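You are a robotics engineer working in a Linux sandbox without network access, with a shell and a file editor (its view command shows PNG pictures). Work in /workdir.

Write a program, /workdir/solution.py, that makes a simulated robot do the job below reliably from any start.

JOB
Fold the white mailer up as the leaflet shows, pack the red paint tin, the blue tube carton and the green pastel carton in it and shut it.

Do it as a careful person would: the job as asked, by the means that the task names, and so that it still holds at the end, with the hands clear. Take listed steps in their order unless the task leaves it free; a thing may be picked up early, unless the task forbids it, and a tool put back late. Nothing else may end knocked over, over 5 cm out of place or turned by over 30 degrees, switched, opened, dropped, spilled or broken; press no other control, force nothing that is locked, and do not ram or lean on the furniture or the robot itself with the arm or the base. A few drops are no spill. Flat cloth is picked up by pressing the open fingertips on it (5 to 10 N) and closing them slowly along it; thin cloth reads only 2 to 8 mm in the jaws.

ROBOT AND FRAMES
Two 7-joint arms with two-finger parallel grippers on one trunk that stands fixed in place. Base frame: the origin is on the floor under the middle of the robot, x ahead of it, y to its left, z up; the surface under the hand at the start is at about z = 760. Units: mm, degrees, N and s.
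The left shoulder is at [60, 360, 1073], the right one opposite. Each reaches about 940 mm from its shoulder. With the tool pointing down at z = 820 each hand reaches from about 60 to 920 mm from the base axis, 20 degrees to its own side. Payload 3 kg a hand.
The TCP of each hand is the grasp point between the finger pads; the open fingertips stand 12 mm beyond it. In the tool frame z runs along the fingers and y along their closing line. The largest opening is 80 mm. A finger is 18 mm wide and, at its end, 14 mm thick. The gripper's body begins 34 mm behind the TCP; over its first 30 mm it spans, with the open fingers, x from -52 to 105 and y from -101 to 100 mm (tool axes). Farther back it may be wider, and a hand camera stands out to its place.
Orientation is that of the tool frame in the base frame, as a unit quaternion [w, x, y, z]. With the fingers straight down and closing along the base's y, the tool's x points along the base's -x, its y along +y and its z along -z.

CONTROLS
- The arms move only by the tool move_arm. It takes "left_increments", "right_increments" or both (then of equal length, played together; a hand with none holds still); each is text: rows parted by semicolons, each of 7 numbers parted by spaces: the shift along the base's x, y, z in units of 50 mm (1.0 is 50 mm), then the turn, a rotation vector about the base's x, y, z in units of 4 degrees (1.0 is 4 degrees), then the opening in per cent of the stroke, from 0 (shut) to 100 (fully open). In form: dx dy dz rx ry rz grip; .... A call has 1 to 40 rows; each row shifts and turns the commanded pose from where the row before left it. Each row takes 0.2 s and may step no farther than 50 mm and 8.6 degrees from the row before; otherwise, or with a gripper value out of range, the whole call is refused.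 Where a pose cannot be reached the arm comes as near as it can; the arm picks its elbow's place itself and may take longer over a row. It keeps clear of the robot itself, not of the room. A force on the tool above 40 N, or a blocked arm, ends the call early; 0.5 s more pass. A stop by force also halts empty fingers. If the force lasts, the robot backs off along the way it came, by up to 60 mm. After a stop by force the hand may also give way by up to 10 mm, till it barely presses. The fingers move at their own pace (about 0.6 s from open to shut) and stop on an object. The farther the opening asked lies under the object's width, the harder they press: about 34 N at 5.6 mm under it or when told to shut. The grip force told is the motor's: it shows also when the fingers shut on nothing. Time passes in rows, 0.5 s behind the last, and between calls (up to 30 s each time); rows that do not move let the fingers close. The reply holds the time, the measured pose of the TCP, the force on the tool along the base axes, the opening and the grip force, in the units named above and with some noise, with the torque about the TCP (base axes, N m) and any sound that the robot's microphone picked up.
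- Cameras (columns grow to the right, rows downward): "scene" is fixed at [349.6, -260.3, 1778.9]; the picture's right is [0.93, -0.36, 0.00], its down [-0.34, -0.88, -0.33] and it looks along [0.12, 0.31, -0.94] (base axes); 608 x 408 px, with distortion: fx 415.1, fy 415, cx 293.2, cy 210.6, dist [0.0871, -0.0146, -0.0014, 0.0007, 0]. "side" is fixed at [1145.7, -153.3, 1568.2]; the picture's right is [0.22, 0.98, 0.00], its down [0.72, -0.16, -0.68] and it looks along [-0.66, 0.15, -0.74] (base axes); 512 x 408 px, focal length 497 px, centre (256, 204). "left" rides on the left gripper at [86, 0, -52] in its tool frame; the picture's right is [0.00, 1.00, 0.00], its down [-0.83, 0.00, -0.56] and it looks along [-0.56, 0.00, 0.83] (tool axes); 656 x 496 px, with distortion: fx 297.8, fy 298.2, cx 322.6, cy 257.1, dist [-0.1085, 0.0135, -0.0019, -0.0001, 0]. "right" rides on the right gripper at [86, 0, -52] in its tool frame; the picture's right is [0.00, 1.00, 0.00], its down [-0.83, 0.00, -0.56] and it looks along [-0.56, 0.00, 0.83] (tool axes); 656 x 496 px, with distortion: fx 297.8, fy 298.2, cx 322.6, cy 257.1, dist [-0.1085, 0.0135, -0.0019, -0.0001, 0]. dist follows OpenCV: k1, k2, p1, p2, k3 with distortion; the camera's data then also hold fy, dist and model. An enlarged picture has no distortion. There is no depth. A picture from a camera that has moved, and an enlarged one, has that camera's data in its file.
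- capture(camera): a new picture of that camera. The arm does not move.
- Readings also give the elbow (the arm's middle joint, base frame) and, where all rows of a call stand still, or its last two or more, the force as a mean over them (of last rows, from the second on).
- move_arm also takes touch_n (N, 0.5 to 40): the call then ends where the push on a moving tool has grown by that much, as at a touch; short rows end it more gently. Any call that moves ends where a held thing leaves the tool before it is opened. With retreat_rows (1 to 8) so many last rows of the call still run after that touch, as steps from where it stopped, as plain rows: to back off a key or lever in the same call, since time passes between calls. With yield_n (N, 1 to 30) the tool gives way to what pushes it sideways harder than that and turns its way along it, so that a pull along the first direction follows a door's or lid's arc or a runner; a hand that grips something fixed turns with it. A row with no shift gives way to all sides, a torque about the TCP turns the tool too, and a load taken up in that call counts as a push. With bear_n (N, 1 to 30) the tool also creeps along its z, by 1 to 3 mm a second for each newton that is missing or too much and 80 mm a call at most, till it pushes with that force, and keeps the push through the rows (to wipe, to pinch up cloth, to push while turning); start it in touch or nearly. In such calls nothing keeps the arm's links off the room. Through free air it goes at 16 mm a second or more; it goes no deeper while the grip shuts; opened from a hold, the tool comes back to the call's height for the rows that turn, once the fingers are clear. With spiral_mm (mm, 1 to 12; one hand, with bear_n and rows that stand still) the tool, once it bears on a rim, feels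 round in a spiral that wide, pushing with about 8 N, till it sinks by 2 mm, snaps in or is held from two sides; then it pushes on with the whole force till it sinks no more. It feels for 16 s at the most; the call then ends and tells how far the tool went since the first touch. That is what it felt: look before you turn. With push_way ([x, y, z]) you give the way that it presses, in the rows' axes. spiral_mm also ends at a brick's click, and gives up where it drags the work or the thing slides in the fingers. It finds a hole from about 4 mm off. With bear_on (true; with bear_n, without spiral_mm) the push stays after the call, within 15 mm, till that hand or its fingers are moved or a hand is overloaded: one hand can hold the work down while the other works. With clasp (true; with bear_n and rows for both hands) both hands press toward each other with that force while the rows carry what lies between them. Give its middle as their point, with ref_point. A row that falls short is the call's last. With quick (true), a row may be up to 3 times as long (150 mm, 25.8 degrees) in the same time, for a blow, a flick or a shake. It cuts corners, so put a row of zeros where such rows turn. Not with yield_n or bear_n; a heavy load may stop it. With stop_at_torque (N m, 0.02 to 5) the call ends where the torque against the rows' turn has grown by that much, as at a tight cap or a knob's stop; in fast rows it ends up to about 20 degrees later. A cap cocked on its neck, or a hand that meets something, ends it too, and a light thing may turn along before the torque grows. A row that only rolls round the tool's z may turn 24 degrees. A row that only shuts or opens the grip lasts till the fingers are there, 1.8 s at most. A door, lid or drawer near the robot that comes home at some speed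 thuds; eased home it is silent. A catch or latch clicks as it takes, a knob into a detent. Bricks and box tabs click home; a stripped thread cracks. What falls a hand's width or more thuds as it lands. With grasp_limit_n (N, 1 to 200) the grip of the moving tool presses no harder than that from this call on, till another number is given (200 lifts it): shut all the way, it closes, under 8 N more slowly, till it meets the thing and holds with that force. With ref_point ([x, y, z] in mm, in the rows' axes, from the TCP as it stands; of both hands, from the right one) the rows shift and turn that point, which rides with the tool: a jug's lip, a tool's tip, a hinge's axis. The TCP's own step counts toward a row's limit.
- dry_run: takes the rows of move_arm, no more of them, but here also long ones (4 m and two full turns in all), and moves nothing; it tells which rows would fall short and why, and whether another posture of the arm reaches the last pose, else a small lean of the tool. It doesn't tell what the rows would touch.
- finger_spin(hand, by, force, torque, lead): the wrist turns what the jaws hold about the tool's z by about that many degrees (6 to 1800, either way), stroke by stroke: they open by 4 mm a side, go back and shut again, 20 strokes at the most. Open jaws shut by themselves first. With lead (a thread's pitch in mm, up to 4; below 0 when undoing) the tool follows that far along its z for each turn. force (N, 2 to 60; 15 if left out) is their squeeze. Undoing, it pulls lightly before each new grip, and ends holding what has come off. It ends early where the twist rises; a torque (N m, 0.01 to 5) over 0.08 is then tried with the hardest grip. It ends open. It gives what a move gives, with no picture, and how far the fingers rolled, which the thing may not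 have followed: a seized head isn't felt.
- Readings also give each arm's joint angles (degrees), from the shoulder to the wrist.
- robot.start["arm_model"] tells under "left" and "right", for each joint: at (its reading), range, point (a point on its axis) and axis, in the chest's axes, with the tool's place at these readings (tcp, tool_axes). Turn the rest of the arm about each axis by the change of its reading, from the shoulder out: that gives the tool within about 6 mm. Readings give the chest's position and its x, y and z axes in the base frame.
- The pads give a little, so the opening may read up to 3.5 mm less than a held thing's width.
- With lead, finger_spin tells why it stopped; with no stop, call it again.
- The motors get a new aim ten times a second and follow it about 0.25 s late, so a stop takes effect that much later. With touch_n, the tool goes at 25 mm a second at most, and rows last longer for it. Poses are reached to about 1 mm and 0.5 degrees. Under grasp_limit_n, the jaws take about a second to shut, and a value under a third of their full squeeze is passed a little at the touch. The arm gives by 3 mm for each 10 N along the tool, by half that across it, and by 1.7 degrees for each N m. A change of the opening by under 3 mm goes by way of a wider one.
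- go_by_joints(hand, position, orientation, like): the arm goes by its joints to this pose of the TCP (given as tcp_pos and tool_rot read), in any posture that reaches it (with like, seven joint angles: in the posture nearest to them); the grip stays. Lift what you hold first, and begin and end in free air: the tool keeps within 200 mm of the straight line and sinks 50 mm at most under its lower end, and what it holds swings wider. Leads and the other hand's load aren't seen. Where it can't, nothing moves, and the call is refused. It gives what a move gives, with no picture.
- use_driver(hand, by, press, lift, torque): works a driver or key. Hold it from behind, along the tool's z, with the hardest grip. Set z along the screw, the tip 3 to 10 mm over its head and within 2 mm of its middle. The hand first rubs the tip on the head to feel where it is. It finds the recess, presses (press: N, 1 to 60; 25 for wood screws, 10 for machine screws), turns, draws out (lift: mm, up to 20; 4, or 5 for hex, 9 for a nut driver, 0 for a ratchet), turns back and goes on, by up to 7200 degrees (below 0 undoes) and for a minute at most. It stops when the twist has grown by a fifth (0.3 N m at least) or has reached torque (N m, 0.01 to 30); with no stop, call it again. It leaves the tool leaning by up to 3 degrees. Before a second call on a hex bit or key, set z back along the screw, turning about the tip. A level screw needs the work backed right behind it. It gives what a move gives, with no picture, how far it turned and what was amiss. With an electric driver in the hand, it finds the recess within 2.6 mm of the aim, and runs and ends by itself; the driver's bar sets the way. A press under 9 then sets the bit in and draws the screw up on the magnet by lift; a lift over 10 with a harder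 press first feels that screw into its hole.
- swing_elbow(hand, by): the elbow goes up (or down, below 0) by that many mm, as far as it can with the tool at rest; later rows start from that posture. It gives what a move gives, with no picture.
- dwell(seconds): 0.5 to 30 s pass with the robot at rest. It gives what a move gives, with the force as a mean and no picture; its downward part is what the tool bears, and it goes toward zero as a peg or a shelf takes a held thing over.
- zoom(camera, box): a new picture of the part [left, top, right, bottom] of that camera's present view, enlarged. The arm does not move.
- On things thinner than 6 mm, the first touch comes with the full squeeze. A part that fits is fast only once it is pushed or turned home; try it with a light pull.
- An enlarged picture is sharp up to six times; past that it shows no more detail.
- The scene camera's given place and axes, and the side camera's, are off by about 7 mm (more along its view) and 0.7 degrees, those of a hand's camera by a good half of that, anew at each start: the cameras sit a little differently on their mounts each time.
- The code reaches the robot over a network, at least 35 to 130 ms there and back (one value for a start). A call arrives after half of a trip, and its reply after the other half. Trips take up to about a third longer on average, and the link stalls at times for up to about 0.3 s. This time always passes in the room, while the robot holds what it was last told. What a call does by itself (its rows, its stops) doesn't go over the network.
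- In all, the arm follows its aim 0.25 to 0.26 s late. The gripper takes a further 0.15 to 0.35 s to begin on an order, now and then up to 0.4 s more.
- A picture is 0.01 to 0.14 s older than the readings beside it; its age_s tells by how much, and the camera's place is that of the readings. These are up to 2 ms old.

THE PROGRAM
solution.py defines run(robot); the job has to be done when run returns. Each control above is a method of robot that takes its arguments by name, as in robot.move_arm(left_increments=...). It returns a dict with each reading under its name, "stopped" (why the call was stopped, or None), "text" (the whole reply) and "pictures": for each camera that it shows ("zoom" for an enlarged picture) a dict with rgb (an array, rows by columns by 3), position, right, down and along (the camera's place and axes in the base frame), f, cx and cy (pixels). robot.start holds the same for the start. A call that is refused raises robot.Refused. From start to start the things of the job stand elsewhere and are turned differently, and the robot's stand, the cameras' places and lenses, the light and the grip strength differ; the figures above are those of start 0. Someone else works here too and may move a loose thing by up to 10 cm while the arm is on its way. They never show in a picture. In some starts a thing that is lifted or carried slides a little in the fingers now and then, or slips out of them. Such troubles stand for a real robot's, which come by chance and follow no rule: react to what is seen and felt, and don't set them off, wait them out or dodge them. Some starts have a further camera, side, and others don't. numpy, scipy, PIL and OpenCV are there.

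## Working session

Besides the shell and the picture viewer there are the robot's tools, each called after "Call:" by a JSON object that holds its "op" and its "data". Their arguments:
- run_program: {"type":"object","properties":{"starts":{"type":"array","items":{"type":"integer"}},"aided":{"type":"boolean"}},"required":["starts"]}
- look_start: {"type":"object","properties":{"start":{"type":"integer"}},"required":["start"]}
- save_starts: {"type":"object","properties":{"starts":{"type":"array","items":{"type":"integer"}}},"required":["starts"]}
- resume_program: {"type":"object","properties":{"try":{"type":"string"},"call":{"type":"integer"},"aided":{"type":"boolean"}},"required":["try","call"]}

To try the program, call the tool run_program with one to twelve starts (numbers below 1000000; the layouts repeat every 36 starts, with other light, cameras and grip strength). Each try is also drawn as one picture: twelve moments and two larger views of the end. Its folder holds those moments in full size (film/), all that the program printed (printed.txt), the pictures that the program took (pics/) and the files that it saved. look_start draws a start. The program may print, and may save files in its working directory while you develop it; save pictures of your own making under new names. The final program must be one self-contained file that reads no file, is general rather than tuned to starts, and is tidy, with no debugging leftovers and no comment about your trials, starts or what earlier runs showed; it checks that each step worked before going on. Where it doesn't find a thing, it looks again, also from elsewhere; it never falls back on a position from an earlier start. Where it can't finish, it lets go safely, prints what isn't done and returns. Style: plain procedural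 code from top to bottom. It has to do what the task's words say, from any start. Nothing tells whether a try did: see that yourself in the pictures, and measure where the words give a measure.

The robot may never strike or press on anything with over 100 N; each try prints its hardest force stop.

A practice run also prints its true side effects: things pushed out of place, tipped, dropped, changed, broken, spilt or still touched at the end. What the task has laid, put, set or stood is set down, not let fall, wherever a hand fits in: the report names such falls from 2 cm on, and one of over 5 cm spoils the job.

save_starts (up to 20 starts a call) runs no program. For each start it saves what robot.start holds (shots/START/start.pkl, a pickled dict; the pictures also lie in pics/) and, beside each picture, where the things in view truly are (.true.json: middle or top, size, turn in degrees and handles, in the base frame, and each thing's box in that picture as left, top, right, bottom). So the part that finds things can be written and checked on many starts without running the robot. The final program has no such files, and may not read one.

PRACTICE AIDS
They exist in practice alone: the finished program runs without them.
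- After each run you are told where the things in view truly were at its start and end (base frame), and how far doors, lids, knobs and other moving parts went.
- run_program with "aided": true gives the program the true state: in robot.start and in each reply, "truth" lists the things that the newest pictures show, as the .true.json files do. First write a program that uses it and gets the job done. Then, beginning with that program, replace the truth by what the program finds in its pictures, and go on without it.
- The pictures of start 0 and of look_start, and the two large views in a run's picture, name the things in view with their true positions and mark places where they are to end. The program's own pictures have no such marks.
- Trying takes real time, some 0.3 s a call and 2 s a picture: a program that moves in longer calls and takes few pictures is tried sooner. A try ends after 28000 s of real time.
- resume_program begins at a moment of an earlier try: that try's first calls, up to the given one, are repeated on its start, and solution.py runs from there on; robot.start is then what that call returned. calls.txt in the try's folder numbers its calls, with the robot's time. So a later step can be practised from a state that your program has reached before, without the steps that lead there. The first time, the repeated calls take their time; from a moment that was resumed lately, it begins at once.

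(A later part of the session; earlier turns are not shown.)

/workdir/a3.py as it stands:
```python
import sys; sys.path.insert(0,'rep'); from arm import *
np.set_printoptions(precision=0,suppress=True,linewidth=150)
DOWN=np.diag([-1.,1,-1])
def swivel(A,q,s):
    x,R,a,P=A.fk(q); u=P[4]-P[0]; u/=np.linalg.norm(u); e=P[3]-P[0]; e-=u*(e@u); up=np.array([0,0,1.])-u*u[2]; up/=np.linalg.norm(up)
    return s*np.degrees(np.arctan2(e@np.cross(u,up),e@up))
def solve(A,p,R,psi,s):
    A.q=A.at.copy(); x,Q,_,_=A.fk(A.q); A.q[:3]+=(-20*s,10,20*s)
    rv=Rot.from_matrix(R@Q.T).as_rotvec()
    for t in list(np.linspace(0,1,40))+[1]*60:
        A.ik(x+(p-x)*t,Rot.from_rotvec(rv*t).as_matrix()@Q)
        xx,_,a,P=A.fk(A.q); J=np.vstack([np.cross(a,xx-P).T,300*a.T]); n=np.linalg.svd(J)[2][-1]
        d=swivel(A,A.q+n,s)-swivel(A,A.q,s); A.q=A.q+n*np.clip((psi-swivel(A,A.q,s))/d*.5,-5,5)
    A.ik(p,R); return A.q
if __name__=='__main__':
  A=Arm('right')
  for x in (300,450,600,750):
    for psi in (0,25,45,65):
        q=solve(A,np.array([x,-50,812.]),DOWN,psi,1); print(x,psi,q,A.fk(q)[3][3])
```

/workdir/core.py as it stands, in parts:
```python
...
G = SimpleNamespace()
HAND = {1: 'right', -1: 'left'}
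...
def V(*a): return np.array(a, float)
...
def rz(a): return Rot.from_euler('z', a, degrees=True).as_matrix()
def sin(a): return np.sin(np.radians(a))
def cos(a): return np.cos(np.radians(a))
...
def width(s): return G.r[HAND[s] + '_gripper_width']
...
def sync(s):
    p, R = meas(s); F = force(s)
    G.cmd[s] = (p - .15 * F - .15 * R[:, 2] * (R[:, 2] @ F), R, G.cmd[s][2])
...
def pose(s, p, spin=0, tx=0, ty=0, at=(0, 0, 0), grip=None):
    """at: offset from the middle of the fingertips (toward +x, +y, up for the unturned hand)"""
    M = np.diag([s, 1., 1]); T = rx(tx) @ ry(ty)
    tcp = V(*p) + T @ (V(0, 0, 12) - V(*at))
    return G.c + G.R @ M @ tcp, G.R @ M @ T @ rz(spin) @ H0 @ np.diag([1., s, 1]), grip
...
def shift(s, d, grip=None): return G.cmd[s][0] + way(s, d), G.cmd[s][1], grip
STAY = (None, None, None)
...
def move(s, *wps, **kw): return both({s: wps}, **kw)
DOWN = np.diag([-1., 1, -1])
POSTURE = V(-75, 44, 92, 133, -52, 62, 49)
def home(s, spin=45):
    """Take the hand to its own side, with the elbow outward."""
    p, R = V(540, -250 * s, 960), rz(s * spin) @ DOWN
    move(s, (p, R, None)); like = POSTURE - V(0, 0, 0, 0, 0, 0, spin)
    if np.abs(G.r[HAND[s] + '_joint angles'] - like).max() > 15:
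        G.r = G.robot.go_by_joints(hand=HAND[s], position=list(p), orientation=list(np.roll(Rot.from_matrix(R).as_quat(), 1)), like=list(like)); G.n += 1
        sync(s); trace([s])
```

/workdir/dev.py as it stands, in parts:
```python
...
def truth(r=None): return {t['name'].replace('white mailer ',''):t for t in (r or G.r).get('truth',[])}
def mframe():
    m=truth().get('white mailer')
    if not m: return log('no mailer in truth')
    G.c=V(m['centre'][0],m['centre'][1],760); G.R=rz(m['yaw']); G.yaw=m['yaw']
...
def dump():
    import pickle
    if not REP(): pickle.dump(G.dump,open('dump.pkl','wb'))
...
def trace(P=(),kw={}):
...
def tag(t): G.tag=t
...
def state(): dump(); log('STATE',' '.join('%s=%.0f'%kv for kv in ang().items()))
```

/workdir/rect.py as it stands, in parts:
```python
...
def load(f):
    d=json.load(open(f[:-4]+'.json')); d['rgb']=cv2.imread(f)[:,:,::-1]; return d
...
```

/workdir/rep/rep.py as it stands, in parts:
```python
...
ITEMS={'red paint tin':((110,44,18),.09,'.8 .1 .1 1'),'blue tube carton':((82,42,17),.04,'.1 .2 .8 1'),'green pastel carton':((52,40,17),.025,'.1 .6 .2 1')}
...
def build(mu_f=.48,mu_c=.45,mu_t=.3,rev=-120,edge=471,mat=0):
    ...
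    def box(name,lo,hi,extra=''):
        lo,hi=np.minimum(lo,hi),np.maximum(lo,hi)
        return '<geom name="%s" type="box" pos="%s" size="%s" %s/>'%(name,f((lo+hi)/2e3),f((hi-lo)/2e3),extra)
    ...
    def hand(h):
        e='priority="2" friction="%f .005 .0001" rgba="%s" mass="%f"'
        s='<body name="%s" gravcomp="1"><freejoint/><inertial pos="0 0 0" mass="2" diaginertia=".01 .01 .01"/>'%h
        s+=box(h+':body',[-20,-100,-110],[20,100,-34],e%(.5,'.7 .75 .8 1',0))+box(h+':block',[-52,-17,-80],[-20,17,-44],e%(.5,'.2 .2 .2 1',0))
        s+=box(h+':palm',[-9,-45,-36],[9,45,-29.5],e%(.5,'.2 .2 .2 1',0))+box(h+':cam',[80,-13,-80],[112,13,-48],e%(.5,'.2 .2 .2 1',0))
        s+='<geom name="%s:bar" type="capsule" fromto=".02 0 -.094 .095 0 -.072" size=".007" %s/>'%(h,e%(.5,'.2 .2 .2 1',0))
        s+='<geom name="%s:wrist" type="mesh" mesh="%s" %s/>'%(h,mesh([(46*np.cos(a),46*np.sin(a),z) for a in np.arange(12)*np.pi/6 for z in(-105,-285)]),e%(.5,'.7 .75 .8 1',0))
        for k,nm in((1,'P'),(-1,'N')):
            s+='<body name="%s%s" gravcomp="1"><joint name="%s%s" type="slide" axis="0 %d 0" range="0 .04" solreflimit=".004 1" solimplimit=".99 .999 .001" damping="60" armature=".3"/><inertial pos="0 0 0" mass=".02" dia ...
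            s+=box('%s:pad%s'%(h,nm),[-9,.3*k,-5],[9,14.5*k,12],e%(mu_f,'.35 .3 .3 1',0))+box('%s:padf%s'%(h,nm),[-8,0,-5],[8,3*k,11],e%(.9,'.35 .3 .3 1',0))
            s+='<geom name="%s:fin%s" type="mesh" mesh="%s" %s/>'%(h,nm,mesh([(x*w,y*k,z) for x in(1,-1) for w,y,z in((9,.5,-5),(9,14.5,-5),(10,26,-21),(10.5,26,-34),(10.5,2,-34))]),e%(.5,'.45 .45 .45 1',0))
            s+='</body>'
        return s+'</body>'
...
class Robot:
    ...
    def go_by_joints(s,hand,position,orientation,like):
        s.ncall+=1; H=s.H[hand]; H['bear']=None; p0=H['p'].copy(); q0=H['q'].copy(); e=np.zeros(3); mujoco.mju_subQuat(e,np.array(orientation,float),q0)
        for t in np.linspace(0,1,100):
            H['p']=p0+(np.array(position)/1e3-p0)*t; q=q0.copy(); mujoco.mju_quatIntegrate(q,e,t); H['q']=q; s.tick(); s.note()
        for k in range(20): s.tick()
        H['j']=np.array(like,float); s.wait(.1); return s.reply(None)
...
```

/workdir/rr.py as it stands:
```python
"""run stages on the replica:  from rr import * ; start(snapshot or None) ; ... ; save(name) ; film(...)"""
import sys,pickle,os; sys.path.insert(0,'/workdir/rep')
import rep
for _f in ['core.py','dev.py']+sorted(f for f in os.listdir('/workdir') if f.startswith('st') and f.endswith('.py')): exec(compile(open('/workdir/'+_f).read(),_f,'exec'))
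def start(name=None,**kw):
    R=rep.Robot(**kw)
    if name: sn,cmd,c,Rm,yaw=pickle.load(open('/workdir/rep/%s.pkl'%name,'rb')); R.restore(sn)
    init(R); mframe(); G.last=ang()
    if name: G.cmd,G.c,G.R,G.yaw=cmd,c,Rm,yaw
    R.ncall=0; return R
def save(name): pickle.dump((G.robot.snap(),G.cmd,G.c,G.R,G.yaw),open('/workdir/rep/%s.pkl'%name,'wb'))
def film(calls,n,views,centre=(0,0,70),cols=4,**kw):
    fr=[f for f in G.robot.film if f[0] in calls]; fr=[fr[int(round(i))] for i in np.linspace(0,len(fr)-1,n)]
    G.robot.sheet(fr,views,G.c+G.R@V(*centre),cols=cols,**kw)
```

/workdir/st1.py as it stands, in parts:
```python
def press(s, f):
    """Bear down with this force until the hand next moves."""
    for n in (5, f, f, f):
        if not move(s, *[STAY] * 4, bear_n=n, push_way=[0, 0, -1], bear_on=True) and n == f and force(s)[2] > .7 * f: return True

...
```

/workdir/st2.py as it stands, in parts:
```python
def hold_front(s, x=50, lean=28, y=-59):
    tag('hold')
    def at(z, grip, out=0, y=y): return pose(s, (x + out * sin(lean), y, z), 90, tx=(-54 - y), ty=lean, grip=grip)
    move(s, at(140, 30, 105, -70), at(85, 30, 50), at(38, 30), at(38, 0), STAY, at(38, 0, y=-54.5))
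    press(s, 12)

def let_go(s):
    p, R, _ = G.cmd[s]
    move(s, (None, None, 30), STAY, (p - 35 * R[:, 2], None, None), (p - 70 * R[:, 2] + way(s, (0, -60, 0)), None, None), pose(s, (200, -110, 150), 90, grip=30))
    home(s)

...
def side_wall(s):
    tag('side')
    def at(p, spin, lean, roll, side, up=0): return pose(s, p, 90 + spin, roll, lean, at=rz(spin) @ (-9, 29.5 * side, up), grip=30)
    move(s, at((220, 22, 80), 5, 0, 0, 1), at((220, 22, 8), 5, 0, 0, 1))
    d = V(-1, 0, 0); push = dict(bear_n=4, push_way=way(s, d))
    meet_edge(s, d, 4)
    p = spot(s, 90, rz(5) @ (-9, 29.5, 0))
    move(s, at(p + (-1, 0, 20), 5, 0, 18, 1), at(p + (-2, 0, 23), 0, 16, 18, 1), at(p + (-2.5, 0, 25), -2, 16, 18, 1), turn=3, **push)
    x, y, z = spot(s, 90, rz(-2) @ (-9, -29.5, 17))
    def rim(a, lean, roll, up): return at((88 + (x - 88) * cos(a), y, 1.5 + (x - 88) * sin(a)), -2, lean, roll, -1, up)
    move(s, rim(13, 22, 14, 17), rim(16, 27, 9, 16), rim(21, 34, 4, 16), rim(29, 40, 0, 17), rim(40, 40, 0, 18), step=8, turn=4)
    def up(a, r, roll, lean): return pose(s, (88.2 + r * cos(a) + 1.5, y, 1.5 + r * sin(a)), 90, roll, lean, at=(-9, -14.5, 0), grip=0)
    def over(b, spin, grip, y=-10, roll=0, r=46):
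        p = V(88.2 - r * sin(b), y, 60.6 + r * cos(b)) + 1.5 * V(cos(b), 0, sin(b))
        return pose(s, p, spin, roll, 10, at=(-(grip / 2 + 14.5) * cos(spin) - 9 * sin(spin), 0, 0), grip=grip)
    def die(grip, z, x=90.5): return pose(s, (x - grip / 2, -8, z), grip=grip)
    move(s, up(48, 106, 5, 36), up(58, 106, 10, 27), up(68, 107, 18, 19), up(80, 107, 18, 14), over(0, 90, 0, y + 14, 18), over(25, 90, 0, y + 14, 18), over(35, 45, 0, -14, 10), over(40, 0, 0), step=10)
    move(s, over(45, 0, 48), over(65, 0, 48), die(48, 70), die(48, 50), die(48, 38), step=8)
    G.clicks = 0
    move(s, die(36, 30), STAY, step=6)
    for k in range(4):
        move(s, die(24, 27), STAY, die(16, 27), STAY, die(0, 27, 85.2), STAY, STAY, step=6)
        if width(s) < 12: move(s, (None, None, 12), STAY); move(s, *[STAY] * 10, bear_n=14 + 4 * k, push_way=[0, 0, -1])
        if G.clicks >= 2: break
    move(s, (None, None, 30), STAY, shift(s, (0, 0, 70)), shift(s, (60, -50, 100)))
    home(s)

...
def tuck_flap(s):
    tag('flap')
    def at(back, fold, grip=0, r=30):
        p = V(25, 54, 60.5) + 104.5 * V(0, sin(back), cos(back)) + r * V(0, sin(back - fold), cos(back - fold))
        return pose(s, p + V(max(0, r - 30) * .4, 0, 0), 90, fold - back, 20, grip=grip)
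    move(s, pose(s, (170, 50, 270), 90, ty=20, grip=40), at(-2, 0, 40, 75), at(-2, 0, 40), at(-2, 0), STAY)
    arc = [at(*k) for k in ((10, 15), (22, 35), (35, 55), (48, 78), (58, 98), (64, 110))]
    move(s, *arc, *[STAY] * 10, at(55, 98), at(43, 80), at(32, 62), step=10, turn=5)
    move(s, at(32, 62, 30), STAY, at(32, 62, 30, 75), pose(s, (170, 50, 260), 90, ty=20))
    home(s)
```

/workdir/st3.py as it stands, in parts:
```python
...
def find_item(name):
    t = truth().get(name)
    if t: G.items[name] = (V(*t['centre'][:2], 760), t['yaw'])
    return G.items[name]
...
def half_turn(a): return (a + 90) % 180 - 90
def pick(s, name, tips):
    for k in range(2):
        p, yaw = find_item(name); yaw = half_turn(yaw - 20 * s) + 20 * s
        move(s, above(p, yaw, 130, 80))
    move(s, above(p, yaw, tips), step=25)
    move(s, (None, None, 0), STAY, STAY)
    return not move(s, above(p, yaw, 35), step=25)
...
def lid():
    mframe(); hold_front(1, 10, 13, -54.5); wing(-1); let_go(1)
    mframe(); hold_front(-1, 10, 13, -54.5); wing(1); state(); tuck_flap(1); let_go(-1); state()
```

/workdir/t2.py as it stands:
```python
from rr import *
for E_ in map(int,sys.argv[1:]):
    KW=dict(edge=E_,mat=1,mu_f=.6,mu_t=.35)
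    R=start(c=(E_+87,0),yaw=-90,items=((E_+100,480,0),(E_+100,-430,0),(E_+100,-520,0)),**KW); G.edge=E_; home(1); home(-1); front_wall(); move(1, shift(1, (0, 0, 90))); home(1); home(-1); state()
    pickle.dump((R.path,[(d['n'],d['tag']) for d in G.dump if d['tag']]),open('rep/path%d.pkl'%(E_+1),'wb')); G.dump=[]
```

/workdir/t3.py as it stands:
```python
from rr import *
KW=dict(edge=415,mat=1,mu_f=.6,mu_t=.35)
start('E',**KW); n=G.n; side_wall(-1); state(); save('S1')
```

```bash
cd /workdir; ./lg 1 200 14 | head -14; python3 dv.py 030_start8 16 34 row,rwt,riw,wm p; grep -A40 "hold" $(find runs/030_start8 -name log.txt) | cut -c1-150 | grep -v "|  |" | tail -22
```

```text
== 030_start8
#15 t304  (0 0 0)0/0 | lbe=90 lfe=90 liw=92 low=90 lwt=88 | l(83.7 -7.1 15.8) F(1.8 -2.5 14.0) heard: click, click
STATE bw=86 fw=89 lfe=90 liw=92 lid=8 rbe=88 rfe=92 riw=0 rlw=-0 row=1 rwt=0
STATE bw=86 fw=91 lbe=89 lfe=90 liw=92 llw=0 low=90 lwt=87 lid=8 rbe=88 rfe=92
STATE bw=88 fw=89 lbe=89 lfe=90 liw=92 llw=90 low=90 lwt=87 lid=5 rbe=88 rfe=92
STATE lbe=90 lfe=90 liw=92 llw=90 low=90 lwt=87 rfe=92 riw=19 rlw=90 row=0 rwt=-1
16: 1 0 - (0 0 1)0/0 l(145 -59 109) F(1 0 -1) w30.6
17: 1 0 0 (0 0 1)0/0 l(240 -51 188) F(0 0 0) w30.6
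18: 1 0 0 (0 0 1)0/0 r(199 -111 146) F(0 0 0) w30.1
19: 1 0 0 (0 0 1)0/0 r(262 -51 189) F(0 -1 0) w30.1
20hold: - - - (-1 1 2)0/0 l(50 -53 37) F(-1 1 0) w2.7
21hold: - - - (-2 1 1)0/0 l(50 -53 37) F(1 -1 6) w2.7
22hold: - - - (-1 1 1)0/0 l(49 -53 37) F(1 -3 12) w2.7
23side: 1 0 0 (-1 1 2)0/0 r(233 -6 9) F(1 0 0) w30.1
24side: 1 0 0 (-1 1 2)0/0 r(232 -6 0) F(0 0 0) w30.1 STOP
25: 1 0 0 (-1 2 2)0/0 r(225 -6 1) F(0 -1 0) w30.1
26: 0 0 0 (-2 2 2)0/0 r(223 -6 1) F(3 0 0) w30.2
27: 0 0 0 (-2 2 2)0/0 r(223 -6 1) F(3 2 -1) w30.2
28: 0 3 3 (-3 2 1)0/0 r(219 -6 14) F(9 1 1) w29.9
29: 0 -1 19 (-2 2 2)0/0 r(176 -11 61) F(0 -1 0) w29.7
30: 0 - - (-2 2 2)0/0 r(74 -10 96) F(0 0 0) w0.1
31: 0 -1 - (-2 2 2)0/0 r(67 -8 38) F(0 1 0) w47.9
32: 0 -1 - (-2 2 2)0/0 r(73 -8 30) F(1 0 0) w36.0
33: 0 -1 - (-1 2 2)0/0 r(84 -8 28) F(-3 0 -1) w2.6
34: 0 -1 - (-1 2 2)0/0 r(85 -8 28) F(0 0 0) w11.5
#54 t405  (0 0 0)0/0 | llw=154 lid=6 | l(46.6 45.1 107.4) F(0.4 -0.4 0.2)
#58 t415  (0 0 0)0/0 | llw=90 riw=19 | r(201.8 -111.6 147.3) F(0.8 0.9 0.3)
#65 t439  (0 1 0)0/0 | rlw=154 | r(47.5 45.7 108.6) F(0.1 -0.6 0.1)
STATE bw=88 fw=89 lbe=89 lfe=90 liw=92 llw=90 low=90 lwt=87 lid=5 rbe=88 rfe=92
#69 t452 flap (0 1 0)0/0 | rlw=90 | r(24.6 49.2 194.7) F(0.2 0.4 0.3) w2.2
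#70 t459  (0 1 0)0/0 | lid=-30 tf=62 | r(24.8 94.3 175.6) F(-0.7 1.1 2.3) w2.2
STATE lbe=90 lfe=90 liw=92 llw=90 low=90 lwt=87 rfe=92 riw=19 rlw=90 row=0 rwt=-1
```

```bash
cd /workdir; cat > dw.py <<'E'
# dw.py run a b : precise tip pose, force, torque (mirrored mailer frame)
import sys,glob,pickle,numpy as np
from scipy.spatial.transform import Rotation as Rot
D=pickle.load(open(sorted(glob.glob('runs/%s/**/dump.pkl'%sys.argv[1],recursive=True))[-1],'rb'))
f=lambda v,d=1:'('+' '.join('%.*f'%(d,x) for x in v)+')'
for d in D:
    if int(sys.argv[2])<=d['n']<=int(sys.argv[3]):
        m=[t for t in d['truth'] if t['name']=='white mailer']
        for s in d['hands']:
            h='right' if s==1 else 'left'; q=d[h+'_tool_rot']; R=Rot.from_quat([*q[1:],q[0]]).as_matrix(); M=np.array([s,1,1.])
            print(d['n'],h[0],f(d['R'].T@(d[h+'_tcp_pos']+12*R[:,2]-d['c'])*M),'F'+f(d['R'].T@d[h+'_wrist_force']*M),'T'+f(d['R'].T@d[h+'_torque']*M*s*1000,0),'err'+f(np.degrees(d['R'].T@Rot.from_matrix(R@d['cmd'][s][1].T).as_rotvec())*M*s),f(d['R'].T@(m[0]['centre']-d['c'])) if m else '')
E
python3 dw.py 030_start8 4 8; python3 dw.py 030_start8 24 28; python3 dw.py 029_start8 49 53; grep -n "^2[4-9] \|^11[6-9] \|^12[0-2] " runs/030_start8/calls.txt | tail -7
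```

```text
4 l (229.9 -2.7 7.9) F(-0.7 0.1 0.0) T(-0 10 -20) err(0.0 -0.0 -0.0) (0.0 0.0 2.0)
5 l (230.5 -4.6 0.2) F(1.0 -0.3 1.0) T(20 0 -20) err(0.0 -0.0 -0.0) (0.0 0.0 2.0)
6 l (225.1 -4.8 0.6) F(4.8 0.2 0.1) T(-10 -20 -120) err(0.0 -0.0 -0.0) (0.0 0.0 1.0)
7 l (225.0 -4.7 0.6) F(3.9 -0.1 0.7) T(-30 -10 -100) err(0.0 -0.0 -0.0) (0.0 0.0 1.0)
8 l (218.1 -5.0 15.0) F(4.0 0.6 0.7) T(40 10 -110) err(0.0 -0.0 -0.0) (0.0 0.0 2.0)
24 r (232.5 -5.8 0.3) F(-0.3 -0.2 0.5) T(10 30 -20) err(0.0 0.0 0.0) (-1.0 1.0 2.0)
25 r (225.1 -5.7 0.8) F(-0.4 -0.6 0.0) T(-30 -10 -10) err(0.0 0.0 0.0) (-1.0 2.0 2.0)
26 r (223.3 -5.6 0.9) F(3.2 -0.0 0.2) T(10 -30 -120) err(0.0 0.0 0.0) (-2.0 2.0 2.0)
27 r (223.3 -5.6 1.0) F(2.9 1.9 -1.0) T(-0 -50 -80) err(0.0 0.0 0.0) (-2.0 2.0 2.0)
28 r (219.0 -5.5 14.4) F(9.3 1.0 0.9) T(-0 -130 210) err(0.0 0.0 0.0) (-3.0 2.0 1.0)
49 r (232.5 -7.9 0.5) F(-0.3 -0.4 0.1) T(20 -20 30) err(0.0 0.0 0.0) (0.0 0.0 2.0)
50 r (224.6 -7.1 0.8) F(-0.2 0.3 -0.5) T(-10 -20 -10) err(0.0 0.0 0.0) (0.0 0.0 2.0)
51 r (221.4 -7.3 0.6) F(4.3 0.3 -0.4) T(100 10 20) err(0.0 0.0 0.0) (0.0 0.0 2.0)
52 r (221.2 -6.9 0.8) F(3.2 -0.5 -0.2) T(-0 -80 20) err(0.0 0.0 0.0) (-1.0 0.0 2.0)
53 r (219.2 -7.1 14.6) F(8.0 1.3 0.7) T(-0 -80 110) err(0.0 0.0 0.0) (-2.0 1.0 2.0)
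116:116 323.6 s move_arm
117:117 325.1 s move_arm
118:118 326.7 s move_arm
119:119 328.3 s move_arm
120:120 329.9 s move_arm
121:121 333.3 s move_arm
122:122 336.3 s move_arm
```

```bash
cd /workdir; sed -i 's/at((220, 22, 80), 5, 0, 0, 1), at((220, 22, 8), 5, 0, 0, 1)/at((220, 29, 80), 5, 0, 0, 1), at((220, 29, 8), 5, 0, 0, 1)/' st2.py; python3 dv.py 030_start8 66 76 bw,lid,tf,fw p; python3 dv.py 030_start8 9 15 low,lwt,liw p
```

```text
66: 88 5 - 89 r(220 26 160) F(0 0 0) w37.8
67: 88 5 - 89 r(262 -53 188) F(0 -1 0) w37.8
68: 88 5 - 89 r(262 -53 188) F(0 0 0) w37.8
69flap: 88 6 -1 89 r(25 49 195) F(0 0 0) w2.2
70: 89 -30 62 89 r(25 94 176) F(-1 1 2) w2.2
71: 89 -29 - 89 r(170 49 261) F(0 1 1) w29.4
72: 89 -29 - 89 r(263 -52 189) F(0 -1 0) w29.4
73: - - - 89 l(200 -111 147) F(0 1 0) w29.7
74: - - - - l(240 -52 189) F(0 0 0) w29.7
9: 25 19 14 l(179 -9 62) F(2 0 1) w29.9
10: 90 25 15 l(74 -10 95) F(2 -1 1) w0.1
11: 90 94 25 l(66 -7 40) F(0 0 2) w47.9
12: 90 99 40 l(72 -8 30) F(-2 -1 2) w36.2
13: 90 71 109 l(85 -7 30) F(2 -2 8) w9.2
14: 90 76 103 l(86 -8 30) F(0 0 0) w12.2
15: 90 88 92 l(84 -7 16) F(2 -2 14) w12.6
```

View /workdir/runs/030_start8/film/11_470s.png

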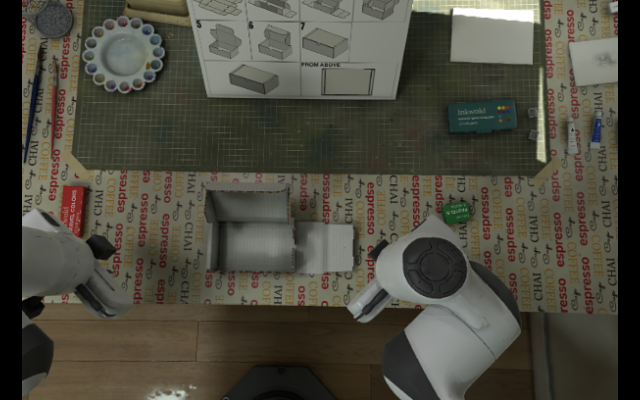

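```bash
cd /workdir
python3 - <<'E'
s=open('rep/rep.py').read()
s=s.replace("box(h+':palm',[-9,-45,-36],[9,45,-29.5],e%(.5,'.2 .2 .2 1',0))+","")
open('rep/rep.py','w').write(s)
s=open('st2.py').read()
a=s.index("    arc = [at(*k) for k in ((10, 15)"); 
s=s[:a]+"""    arc = [at(*k) for k in ((10, 12), (22, 28), (35, 45), (48, 62), (62, 77), (76, 90), (90, 100), (104, 108))]
    move(s, *arc, *[STAY] * 15, at(90, 96), at(74, 80), at(57, 62), step=12, turn=5)
    move(s, at(57, 62, 30), STAY, at(57, 62, 30, 90), pose(s, (170, 60, 220), 90, ty=20))
    home(s)
"""
open('st2.py','w').write(s)
s=open('st3.py').read()
s=s.replace("def pick(s, name, tips):","def pick(s, name, tips, spin=20):").replace("half_turn(yaw - 20 * s) + 20 * s","half_turn(yaw - spin * s) + spin * s")
s+='''def pack():
    level = 3
    for name, (length, wide, high) in ITEMS.items():
        s = -1 if G.items[name][0][1] > G.c[1] else 1; tag('pack')
        pick(s, name, 7, 75); mframe()
        z = max(26.5, level + 13)
        def at(x, y, z, grip=None): return pose(s, (x, y, z), 90, 12, grip=grip)
        move(s, shift(s, (0, 0, 50)), at(220, -60, 90), at(0, -60, 90), at(0, -4, 85), at(0, 8.5, z + 5), step=30)
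        move(s, at(0, 8.5, z), step=5)
        move(s, (None, None, width(s) + 6), STAY, STAY, at(0, 4, z + 20), at(0, -8, 90), at(0, -60, 100), at(220, -60, 130), step=30)
        home(s); level += high
def shut(mode=0):
    s = 1; tag('shut'); mframe()
    if mode == 0:
        def top(x, z): return pose(-s, (x, -5, z), 90, ty=72, at=(9, 0, 0), grip=50)
        move(-s, pose(-s, (200, -5, 130), 90, ty=40, grip=50), top(120, 80), top(87.5, 70)); press(-s, 18)
    else: hold_front(-s, 58, 45, -54.5)
    def at(a, r, pitch=0, grip=80, off=1.5, x=62):
        p = V(x, 55, 60.5) + r * V(0, -sin(a), cos(a)) + off * V(0, cos(a), sin(a))
        return pose(s, p, 90, pitch, 62, at=(9, grip / 2, 0), grip=grip)
    move(s, pose(s, (220, 90, 130), 90, ty=35, grip=80), at(-60, 85, off=35, x=120), at(-60, 85, off=35))
    move(s, *[at(a, r, off=o) for a, r, o in ((-55, 85, 22), (-35, 82, 16), (-15, 82, 8), (0, 85, 1.5), (18, 88, 1.5), (38, 92, 1.5))], step=12)
    if mode: let_go(-s)
    move(s, at(48, 92), at(55, 85), at(56, 62), step=8); tag('fold')
    move(s, at(56, 60, 8, 70), STAY, at(56, 60, 14, 58), STAY, at(57, 60, 20, 46), STAY, at(60, 60, 20, 44), at(64, 60, 16, 48), step=6, turn=4); tag('in')
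    move(s, at(66, 62, 10, 70), STAY, at(72, 68, 4), at(80, 78), at(88, 85), step=6, turn=4)
    move(s, *[STAY] * 15, bear_n=10, push_way=[0, 0, -1]); state()
    move(s, shift(s, (0, 0, 10)), shift(s, (10, 0, 40)), shift(s, (100, 0, 80)), step=10); state()
    home(s)
    if not mode: move(-s, shift(-s, (10, 0, 15)), shift(-s, (100, 0, 60))); home(-s)
'''
open('st3.py','w').write(s)
open('t2.py','w').write('''from rr import *
E_=int(sys.argv[1]); KW=dict(edge=E_,mat=1,mu_f=.6,mu_t=.35)
R=start('S%d'%E_,**KW); G.edge=E_; G.items={}; [find_item(n) for n in ITEMS]
lid(); save('L%d'%E_); pack(); state(); print({n:(G.R.T@(truth()[n]['centre']-G.c),truth()[n]['yaw']-G.yaw) for n in ITEMS}); save('P%d'%E_)
pickle.dump((R.film,G.c,G.R),open('v/film.pkl','wb'))
''')
open('t3.py','w').write('''from rr import *
E_=int(sys.argv[1]); KW=dict(edge=E_,mat=1,mu_f=float(sys.argv[3]),mu_t=float(sys.argv[4]))
R=start('P%d'%E_,**KW); G.edge=E_; shut(int(sys.argv[2]))
pickle.dump((R.film,G.c,G.R),open('v/film.pkl','wb'))
''')
E
python3 t2.py 365 > v/c.txt; ./wr v/c.txt; tail -1 v/c.txt;  grep -A7 pack v/c.txt | cut -c1-170 | grep ">"; python3 t3.py 365 0 .6 .35 | cut -c1-200
```

```text
STATE bw=86 fw=89 lbe=91 lfe=90 liw=90 llw=92 low=90 lwt=90 lid=0 rbe=91 rfe=90 riw=90 rlw=92 row=90 rwt=90 tf=-0
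STATE bw=83 fw=85 lbe=91 lfe=90 liw=90 llw=92 low=90 lwt=90 lid=-61 rbe=91 rfe=90 riw=90 rlw=92 row=90 rwt=90 tf=56
STATE bw=83 fw=85 lbe=91 lfe=90 liw=90 llw=92 low=90 lwt=90 lid=-63 rbe=91 rfe=90 riw=90 rlw=92 row=90 rwt=90 tf=55
#4wing l:lim>j2:12; #6wing r:body>tf:2; #6wing r:body>lid:4; #15wing r:lim>j2:12; #17wing l:body>tf:2; #17wing l:body>lid:3; #21flap r:padfP>tf:51; #21flap r:padfN>tf:55; #23flap r:body>tf:50; #34pack l:body>fw:2; 
{'red paint tin': (array([-0.3,  9.4, 12. ]), np.float64(0.02033359118735234)), 'blue tube carton': (array([-0.1,  9.4, 29.5]), np.float64(180.11673313264393)), 'green pastel carton': (array([-0.2,  9.7, 46.5]), np.float64(179.98892715173298))}
#31 t370  (-1 1 0)0/0 |  | l(479.9 -128.1 7.1) F(-0.0 0.0 -0.2) w44.0 l:padfP>rpt:34 l:padfN>rpt:34
#32 t371  (-1 1 0)0/0 |  | l(479.9 -128.1 34.7) F(0.0 0.0 -0.9) w44.0 l:padfP>rpt:34 l:padfN>rpt:34
#33 t376  (0 0 0)0/0 | lid=-62 | l(0.3 8.4 31.7) F(-0.0 0.0 -0.9) w44.0 l:padfP>rpt:34 l:padfN>rpt:34
#34 t377  (0 0 0)0/0 |  | l(0.3 8.4 27.0) F(-0.0 -0.3 0.9) w44.0 l:padfP>rpt:34 l:padfN>rpt:34 l:body>fw:2
#35 t381  (0 0 0)0/0 |  | l(220.1 -60.0 130.1) F(-0.0 -0.0 0.0) l:body>fw:2 l:padfP>rpt:34 l:padfN>rpt:34
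#40 t388  (0 0 0)0/0 |  | r(431.8 -118.8 7.0) F(-0.0 -0.0 0.1) w41.9 r:padfP>btc:34 r:padfN>btc:34
#41 t389  (0 0 0)0/0 |  | r(431.8 -118.8 34.7) F(-0.0 -0.0 -0.4) w41.9 r:padfP>btc:34 r:padfN>btc:34
#42 t395  (0 0 0)0/0 |  | r(-0.0 8.4 39.2) F(-0.0 0.0 -0.4) w41.9 r:padfP>btc:34 r:padfN>btc:34
#43 t396  (0 0 0)0/0 |  | r(-0.0 8.5 33.9) F(-0.0 0.0 -0.4) w41.9 r:padfP>btc:34 r:padfN>btc:34
#44 t400  (0 1 0)0/0 |  | r(219.7 -60.0 130.0) F(-0.0 -0.0 -0.0) r:padfP>btc:34 r:padfN>btc:34
#49 t408  (0 1 0)0/0 |  | r(521.8 -117.8 7.0) F(-0.1 -0.0 0.1) w39.9 r:padfP>gpc:34 r:padfN>gpc:34
#50 t408  (0 1 0)0/0 |  | r(521.8 -117.8 34.8) F(0.0 -0.0 -0.2) w39.9 r:padfP>gpc:34 r:padfN>gpc:34
#51 t414  (0 0 0)0/0 |  | r(-0.0 8.4 56.1) F(-0.0 0.0 -0.2) w39.9 r:padfP>gpc:34 r:padfN>gpc:34
#52 t415  (0 0 0)0/0 |  | r(-0.0 8.5 51.0) F(-0.0 0.0 -0.2) w39.9 r:padfP>gpc:34 r:padfN>gpc:34
#53 t419  (0 0 0)0/0 |  | r(219.7 -60.0 130.0) F(-0.0 -0.0 -0.0) r:padfP>gpc:34 r:padfN>gpc:34
#1 t423 shut (0 0 0)0/0 |  | l(89.1 -5.0 81.5) F(8.5 -0.0 17.3) l:lim>j2:12 l:cam>table:41
#2 t425  (0 0 0)0/0 |  | l(85.9 -5.0 86.4) F(2.0 -0.0 4.1) l:cam>table:24 l:lim>j2:12
#3 t426  (0 0 0)0/0 |  | l(84.7 -5.0 85.1) F(-4.8 -0.0 17.6) l:cam>table:20 l:lim>j2:12
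#4 t429  (-7 -2 0)6/0 | bw=85 | r(58.1 106.1 80.7) F(0.0 0.0 0.0) l:cam>table:18 l:lim>j2:11 r:lim>j2:12
#5 t433  (-75 -56 0)-49/0 | bw=91 llw=83 lid=-55 tf=62 | r(57.9 -40.3 142.0) F(0.6 0.5 0.6) l:cam>table:19 l:lim>j2:11 r:lim>j2:12 l:finP>llw:1
#6 t435  (-84 -65 0)-51/0 | bw=89 llw=65 lid=-63 tf=56 | r(57.9 -35.6 104.5) F(0.4 0.3 0.2) l:cam>table:19 l:cam>low:6 l:lim>j2:11 r:lim>j2:3
#7 t438 fold (-86 -65 0)-49/0 | bw=91 llw=63 lid=-66 | r(59.0 -23.4 89.8) F(4.2 1.3 1.7) l:cam>table:35 l:cam>low:4 l:lim>j2:11 r:lim>j2:3 r:low>j6:4
#8 t441 in (-98 -79 0)-58/0 | llw=38 lid=-79 | r(58.3 -69.6 73.2) F(1.8 2.0 0.6) l:cam>table:19 l:cam>low:5 l:lim>j2:11 r:lim>j2:2 r:low>j6:2
#9 t445  (-96 -77 0)-55/0 | bw=83 llw=47 lid=-67 | r(57.2 -69.9 68.8) F(-4.8 -0.0 10.0) l:cam>table:17 l:cam>low:4 l:lim>j2:11 r:lim>j2:2 r:cam>table:19
STATE bw=83 fw=83 lbe=91 lfe=91 liw=90 llw=47 low=90 lwt=90 lid=-67 rbe=91 rfe=90 riw=90 rlw=91 row=90 rwt=90 tf=55
#10 t448  (-91 -71 0)-52/0 | llw=65 | r(157.7 -69.9 147.4) F(0.0 0.0 -0.0) l:cam>table:18 r:cam>table:9 r:finN>lid:0 l:lim>j2:11 r:lim>j2:2 l:cam>low:1
STATE bw=83 fw=83 lbe=91 lfe=91 liw=90 llw=65 low=90 lwt=90 lid=-66 rbe=91 rfe=90 riw=90 rlw=91 row=90 rwt=90 tf=55
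#11 t451  (-91 -71 0)-52/0 |  | r(250.6 -47.2 188.0) F(0.0 0.0 -0.0) l:cam>table:17 l:lim>j2:11
#12 t452  (-90 -68 0)-50/0 | llw=85 lid=-64 | l(184.7 -5.0 142.4) F(-0.0 -0.0 0.0) l:cam>table:16 l:cam>low:1 l:lim>j2:12
#13 t455  (-90 -68 0)-50/0 |  | l(248.8 -52.9 187.8) F(-0.0 -0.0 0.0) l:lim>j2:6
#14 t457  (-90 -68 0)-50/0 |  | l(249.1 -53.2 188.0) F(-0.0 -0.0 0.0)
```

```bash
cd /workdir; grep -A5 "flap" v/c.txt | cut -c1-200 | head -7; python3 - <<'E'
s=open('st3.py').read()
s=s[:s.index('def shut')]+'''def shut():
    s = 1; tag('shut'); mframe()
    hold_front(-s, 55, 45, -54.5)
    def at(a, r, pitch=0, grip=80, off=1.5, x=55, lean=40):
        p = V(x, 55, 60.5) + r * V(0, -sin(a), cos(a)) + off * V(0, cos(a), sin(a))
        return pose(s, p, 90, pitch, lean, at=(9, grip / 2, 0), grip=grip)
    move(s, pose(s, (220, 90, 130), 90, ty=35, grip=80), at(-60, 90, off=32, x=125, lean=55), at(-60, 90, off=32, x=69, lean=55))
    move(s, *[at(a, r, off=o, x=69, lean=55) for a, r, o in ((-55, 88, 20), (-35, 84, 14), (-15, 82, 7), (0, 85, 1.5), (18, 88, 1.5), (36, 92, 1.5))], step=12)
    let_go(-s)
    move(s, at(48, 92, x=62, lean=48), at(55, 85), at(56, 62), step=8); tag('fold')
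    move(s, at(56, 60, 8, 70), STAY, at(56, 60, 14, 58), STAY, at(57, 60, 20, 46), STAY, step=6, turn=4)
    move(s, at(60, 60, 20, 44), at(64, 60, 16, 48), step=6, turn=4); tag('in')
    move(s, at(66, 62, 10, 70), STAY, at(72, 68, 4), at(80, 78), at(88, 85), step=6, turn=4)
    move(s, *[STAY] * 15, bear_n=10, push_way=[0, 0, -1]); state()
    move(s, shift(s, (0, 0, 10)), shift(s, (10, 0, 40)), shift(s, (100, 0, 80)), step=10); state()
    home(s)
'''
open('st3.py','w').write(s)
E
sed -i 's/shut(int(sys.argv\[2\]))/shut()/' t3.py; python3 t3.py 365 0 .6 .35 | cut -c1-200
```

```text
#21 t346 flap (0 0 0)0/0 | bw=91 | r(25.4 49.3 195.0) F(2.3 -0.5 -0.3) w2.1 r:padfP>tf:45 r:padfN>tf:42 r:finP>tf:18
#23 t355  (-1 1 3)0/3 | bw=83 fw=91 lid=-46 tf=55 | r(24.7 138.6 146.1) F(-1.8 -4.0 -3.9) w2.8 r:finP>tf:20 r:padfP>tf:51 r:finN>tf:24 r:padfN>tf:55 w:near>hb-hb:6 r:body>tf:50
#24 t358  (-1 1 0)0/0 | bw=85 fw=89 lid=-60 | r(169.7 60.2 219.9) F(-0.0 0.0 -0.0)
#25 t360  (-1 1 0)0/0 |  | r(249.4 -45.0 188.1) F(-0.0 0.0 -0.0)
#26 t362  (-1 1 0)0/0 | bw=83 fw=85 | l(199.7 -110.0 147.4) F(-0.0 0.0 0.0)
#27 t364  (-1 1 0)0/0 |  | l(250.7 -50.6 188.0) F(-0.0 0.0 0.0)
#1 t423 hold (2 0 0)0/0 |  | l(75.4 -54.9 67.8) F(-0.1 0.1 3.5) w30.0 STOP  l:padP>lwt:67
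#2 t425  (0 -1 0)2/0 |  | l(75.7 -55.2 68.4) F(-0.5 -1.6 5.0)
#3 t426  (0 -1 0)2/0 |  | l(76.0 -55.2 68.3) F(-1.4 -1.4 12.0) l:padP>lwt:14
#4 t429  (-5 5 0)6/0 | bw=88 lid=-67 | r(64.4 109.0 85.3) F(0.7 0.4 0.3) l:padP>lwt:13 r:lim>j2:9
#5 t433  (-6 6 0)7/0 | bw=83 lid=-63 | r(63.8 -37.8 143.2) F(0.0 0.0 0.0) l:padP>lwt:12 r:lim>j2:8
#6 t436  (-6 10 0)5/0 |  | l(199.9 -110.0 149.8) F(-0.0 0.0 0.0) l:padP>lwt:13
#7 t438  (-6 10 0)5/0 |  | l(249.1 -53.3 187.8) F(-0.0 0.0 0.0)
#8 t440  (-6 10 0)5/0 |  | r(48.1 -35.6 102.3) F(0.0 0.0 0.0)
#9 t442 fold (-6 10 0)5/0 |  | r(48.1 -18.1 92.0) F(0.0 0.0 0.0) r:low>j6:4
#10 t443  (-6 10 0)5/0 |  | r(48.1 -22.9 87.1) F(0.0 0.0 0.0) r:low>j6:4
#11 t446 in (-6 10 0)5/0 |  | r(48.1 -69.9 70.8) F(0.0 0.0 0.0) r:low>j6:1
#12 t450  (-6 10 0)5/0 |  | r(48.2 -69.8 40.8) F(-3.6 -0.1 10.2) r:finN>rwt:3 r:finN>riw:9
STATE bw=83 fw=83 lbe=91 lfe=90 liw=90 llw=91 low=90 lwt=90 lid=-63 rbe=90 rfe=90 riw=90 rlw=92 row=89 rwt=91 tf=55
#13 t453  (-6 9 0)5/0 |  | r(148.0 -69.9 118.7) F(-0.0 -0.0 0.0) r:finN>rwt:1 r:finN>riw:8
STATE bw=83 fw=83 lbe=91 lfe=90 liw=90 llw=91 low=90 lwt=90 lid=-63 rbe=91 rfe=90 riw=90 rlw=92 row=90 rwt=90 tf=55
#14 t455  (-6 9 0)5/0 |  | r(250.5 -47.4 187.9) F(-0.0 -0.0 0.0)
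```

```bash
cd /workdir; cat > a5.py <<'E'
# all postures for a pose given in the mailer frame (right hand)
import sys; sys.path.insert(0,'rep'); from arm import *
from a3 import swivel
exec(open('core.py').read())
np.set_printoptions(precision=0,suppress=True,linewidth=150)
def postures(p,R,n=150):
    A=Arm('right'); out={}; rs=np.random.RandomState(0)
    for k in range(n):
        A.q=rs.uniform(*A.rng.T)*.7+(0,0,0,30,0,20,0); A.q=np.clip(A.q,*A.rng.T); x,Q,_,_=A.fk(A.q); rv=Rot.from_matrix(R@Q.T).as_rotvec()
        for t in np.linspace(0,1,12): e=A.ik(x+(p-x)*t,Rot.from_rotvec(rv*t).as_matrix()@Q,n=3)
        if A.ik(p,R,n=20)<.5:
            m=np.minimum(A.q-A.rng[:,0],A.rng[:,1]-A.q); key=(int(round(swivel(A,A.q,1)/15))*15,A.q[5]>0,A.q[6]>-45)
            if key not in out or m.min()>out[key][0]: out[key]=(m.min(),A.q.copy(),A.fk(A.q)[3][3])
    return out
if __name__=='__main__':
    G.R=rz(-90)
    for cx in (540,590):
        G.c=V(cx,0,760); p,R,_=pose(1,(87,-5,62),-90,ty=75,at=(9,0,0))
        for k,v in sorted(postures(p,R,80).items()): print(cx,k[0],'%.0f'%v[0],v[1],v[2])
E
python3 a5.py
```

```text
540 -90 7 [ 84.  88. -71. 133. 157. 131.  54.] [ 168.  -52. 1054.]
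540 -75 20 [-100.  -78.  111.  132.  144.  125.   45.] [ 189.  -62. 1109.]
540 -60 27 [ 77.  72. -67. 131. 137. 122.  41.] [ 201.  -73. 1140.]
540 -30 46 [ 47.  40. -38. 128. 108.  91.  25.] [ 267. -209. 1275.]
540 -15 47 [ 32.  34. -21. 127. 101.  82.  23.] [ 281. -259. 1291.]
540 0 47 [  2.  33.   9. 127.  92.  68.  21.] [ 298. -339. 1295.]
540 15 47 [ -5.  33.  16. 127.  90.  65.  21.] [ 301. -357. 1293.]
540 30 47 [-27.  41.  39. 127.  80.  51.  22.] [ 310. -430. 1272.]
540 60 26 [-56.  73.  66. 132.  36.  21.  45.] [ 297. -576. 1136.]
540 75 25 [ 123.  -74. -113.  133.   32.   20.   48.] [ 294. -581. 1128.]
540 90 6 [-65.  93.  65. 134. -20.  18.  85.] [ 260. -614. 1024.]
590 -90 5 [ 78.  91. -72. 124. 159. 129.  58.] [ 201.  -67. 1040.]
590 -75 22 [ 72.  77. -67. 122. 140. 122.  46.] [ 228.  -83. 1116.]
590 -60 34 [-114.  -65.  119.  121.  129.  114.   39.] [ 248. -110. 1169.]
590 -45 40 [-118.  -59.  124.  120.  122.  108.   35.] [ 260. -134. 1199.]
590 -30 54 [ 45.  45. -38. 119. 108.  93.  29.] [ 286. -205. 1251.]
590 -15 56 [ 31.  39. -22. 118. 101.  84.  27.] [ 299. -255. 1269.]
590 0 56 [  5.  37.   5. 118.  90.  70.  26.] [ 314. -331. 1276.]
590 15 56 [ -4.  38.  15. 118.  87.  65.  26.] [ 318. -358. 1273.]
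590 30 55 [-24.  44.  37. 118.  76.  52.  28.] [ 325. -426. 1252.]
590 45 46 [-37.  53.  51. 120.  64.  42.  32.] [ 326. -479. 1220.]
590 60 24 [ 128.  -75. -115.  123.   29.   25.   53.] [ 311. -563. 1123.]
590 75 21 [-54.  78.  66. 124.  21.  23.  58.] [ 307. -572. 1105.]
590 90 3 [-61.  96.  68. 124. -22.  23.  88.] [ 276. -597. 1010.]
```

```bash
cd /workdir; python3 - <<'E'
s=open('core.py').read()
s=s[:s.index('def home')]+'''def posture(s, p, R, like):
    G.r = G.robot.go_by_joints(hand=HAND[s], position=list(p), orientation=list(np.roll(Rot.from_matrix(R).as_quat(), 1)), like=list(like)); G.n += 1
    sync(s); trace([s])
def home(s, spin=45):
    """Take the hand to its own side, with the elbow outward."""
    p, R = V(540, -250 * s, 960), rz(s * spin) @ DOWN; like = POSTURE - V(0, 0, 0, 0, 0, 0, spin)
    if G.cmd[s][1][2, 2] < -.5: move(s, (p, R, None))
    if np.abs(G.r[HAND[s] + '_joint angles'] - like).max() > 15: posture(s, p, R, like)
def beside(s, p, pitch=0, at=(0, 0, 0), grip=None, lean=75): return pose(s, p, -90, pitch, lean, at, grip)
def lie_down(s): posture(s, *beside(s, (210, 20, 170))[:2], (-10, 35, 20, 125, 85, 60, 25))
'''
open('core.py','w').write(s)
s=open('st3.py').read()
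s=s[:s.index('def shut')]+'''def shut():
    s = 1; tag('shut'); mframe()
    def top(x, z): return beside(-s, (x, -8, z), at=(9, 0, 0), grip=50)
    lie_down(-s); move(-s, top(130, 90), top(85.5, 70)); press(-s, 18)
    def at(a, r, pitch=0, grip=80, off=1.5, x=55):
        return beside(s, V(x, 56, 60.5) + r * V(0, -sin(a), cos(a)) + off * V(0, cos(a), sin(a)), pitch, (9, grip / 2, 0), grip)
    lie_down(s); move(s, at(-62, 90, off=32, x=125), at(-62, 90, off=32))
    move(s, *[at(a, r, off=o) for a, r, o in ((-55, 88, 20), (-35, 84, 14), (-15, 82, 7), (0, 85, 1.5), (18, 88, 1.5), (36, 92, 1.5))], step=12)
    move(s, at(48, 92), at(55, 85), at(56, 62), step=8); tag('fold')
    move(s, at(56, 60, 8, 70), STAY, at(56, 60, 14, 58), STAY, at(57, 60, 20, 46), STAY, step=6, turn=4)
    move(s, at(60, 60, 20, 44), at(64, 60, 16, 48), step=6, turn=4); tag('in')
    move(s, at(66, 62, 10, 70), STAY, at(72, 68, 4), at(80, 78), at(88, 85), step=6, turn=4)
    move(s, *[STAY] * 15, bear_n=10, push_way=[0, 0, -1]); state()
    move(s, shift(s, (0, 0, 10)), shift(s, (10, 0, 40)), beside(s, (210, 20, 170)), step=10); state()
    move(-s, shift(-s, (15, 0, 10)), beside(-s, (210, 20, 170))); state(); home(s); home(-s)
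'''
open('st3.py','w').write(s)
E
python3 t3.py 365 0 .6 .35 | cut -c1-200
```

```text
#1 t423 shut (0 0 0)0/0 |  | l(210.0 19.9 170.0) F(-0.0 -0.0 0.0)
#2 t424  (0 0 0)0/0 |  | l(83.4 -7.9 78.8) F(-0.0 -0.0 0.0)
#3 t426  (0 0 0)0/0 |  | l(83.2 -7.9 70.8) F(-0.2 0.0 4.5)
#4 t427  (0 0 0)0/0 |  | l(83.5 -7.9 70.8) F(-1.1 0.2 18.2)
#5 t429  (0 0 0)0/0 |  | r(210.0 19.9 170.0) F(-0.0 -0.0 -0.0)
#6 t431  (-6 7 0)7/0 | bw=91 lid=-72 rlw=118 | r(56.8 110.9 84.0) F(12.7 1.5 2.0) l:padP>lwt:13 l:padN>lwt:15
#7 t435  (-8 9 1)8/1 | lid=-64 rlw=92 | r(52.6 -36.7 144.5) F(0.0 0.0 0.0) r:padP>rlw:15 l:padP>lwt:23
#8 t437  (-8 9 1)8/1 |  | r(52.6 -34.5 105.1) F(0.0 0.0 0.0) l:padP>lwt:18
#9 t439 fold (-8 9 1)8/1 |  | r(52.6 -18.0 94.7) F(0.0 0.0 0.0) l:padP>lwt:18
#10 t440  (-7 9 1)8/1 |  | r(52.6 -22.6 89.9) F(0.0 0.0 0.0) l:padP>lwt:18
#11 t443 in (-7 9 1)8/1 |  | r(52.6 -68.8 73.7) F(0.0 0.0 0.0) l:padP>lwt:18
#12 t447  (-7 9 1)8/1 |  | r(53.1 -69.2 65.1) F(0.3 -2.7 9.9) l:padP>lwt:18 r:finP>rwt:10
STATE bw=91 fw=84 lbe=90 lfe=90 liw=90 llw=91 low=90 lwt=91 lid=-63 rbe=90 rfe=90 riw=90 rlw=92 row=90 rwt=91 tf=55
#13 t452  (-7 9 1)8/1 |  | r(209.9 19.9 170.0) F(0.0 -0.0 0.0) r:finP>rwt:9 l:padP>lwt:19
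STATE bw=91 fw=84 lbe=90 lfe=90 liw=90 llw=91 low=90 lwt=91 lid=-63 rbe=91 rfe=90 riw=90 rlw=92 row=90 rwt=90 tf=55
#14 t454  (-7 9 1)8/1 | bw=85 | l(209.7 19.9 169.1) F(-0.0 -0.0 0.0) l:padP>lwt:17
STATE bw=85 fw=84 lbe=91 lfe=90 liw=90 llw=91 low=90 lwt=90 lid=-63 rbe=91 rfe=90 riw=90 rlw=92 row=90 rwt=90 tf=55
#15 t456  (-7 9 1)8/1 |  | r(250.8 -47.3 188.0) F(0.0 -0.0 0.0)
#16 t459  (-7 9 1)8/1 |  | l(249.1 -53.2 188.0) F(-0.0 -0.0 0.0)
```

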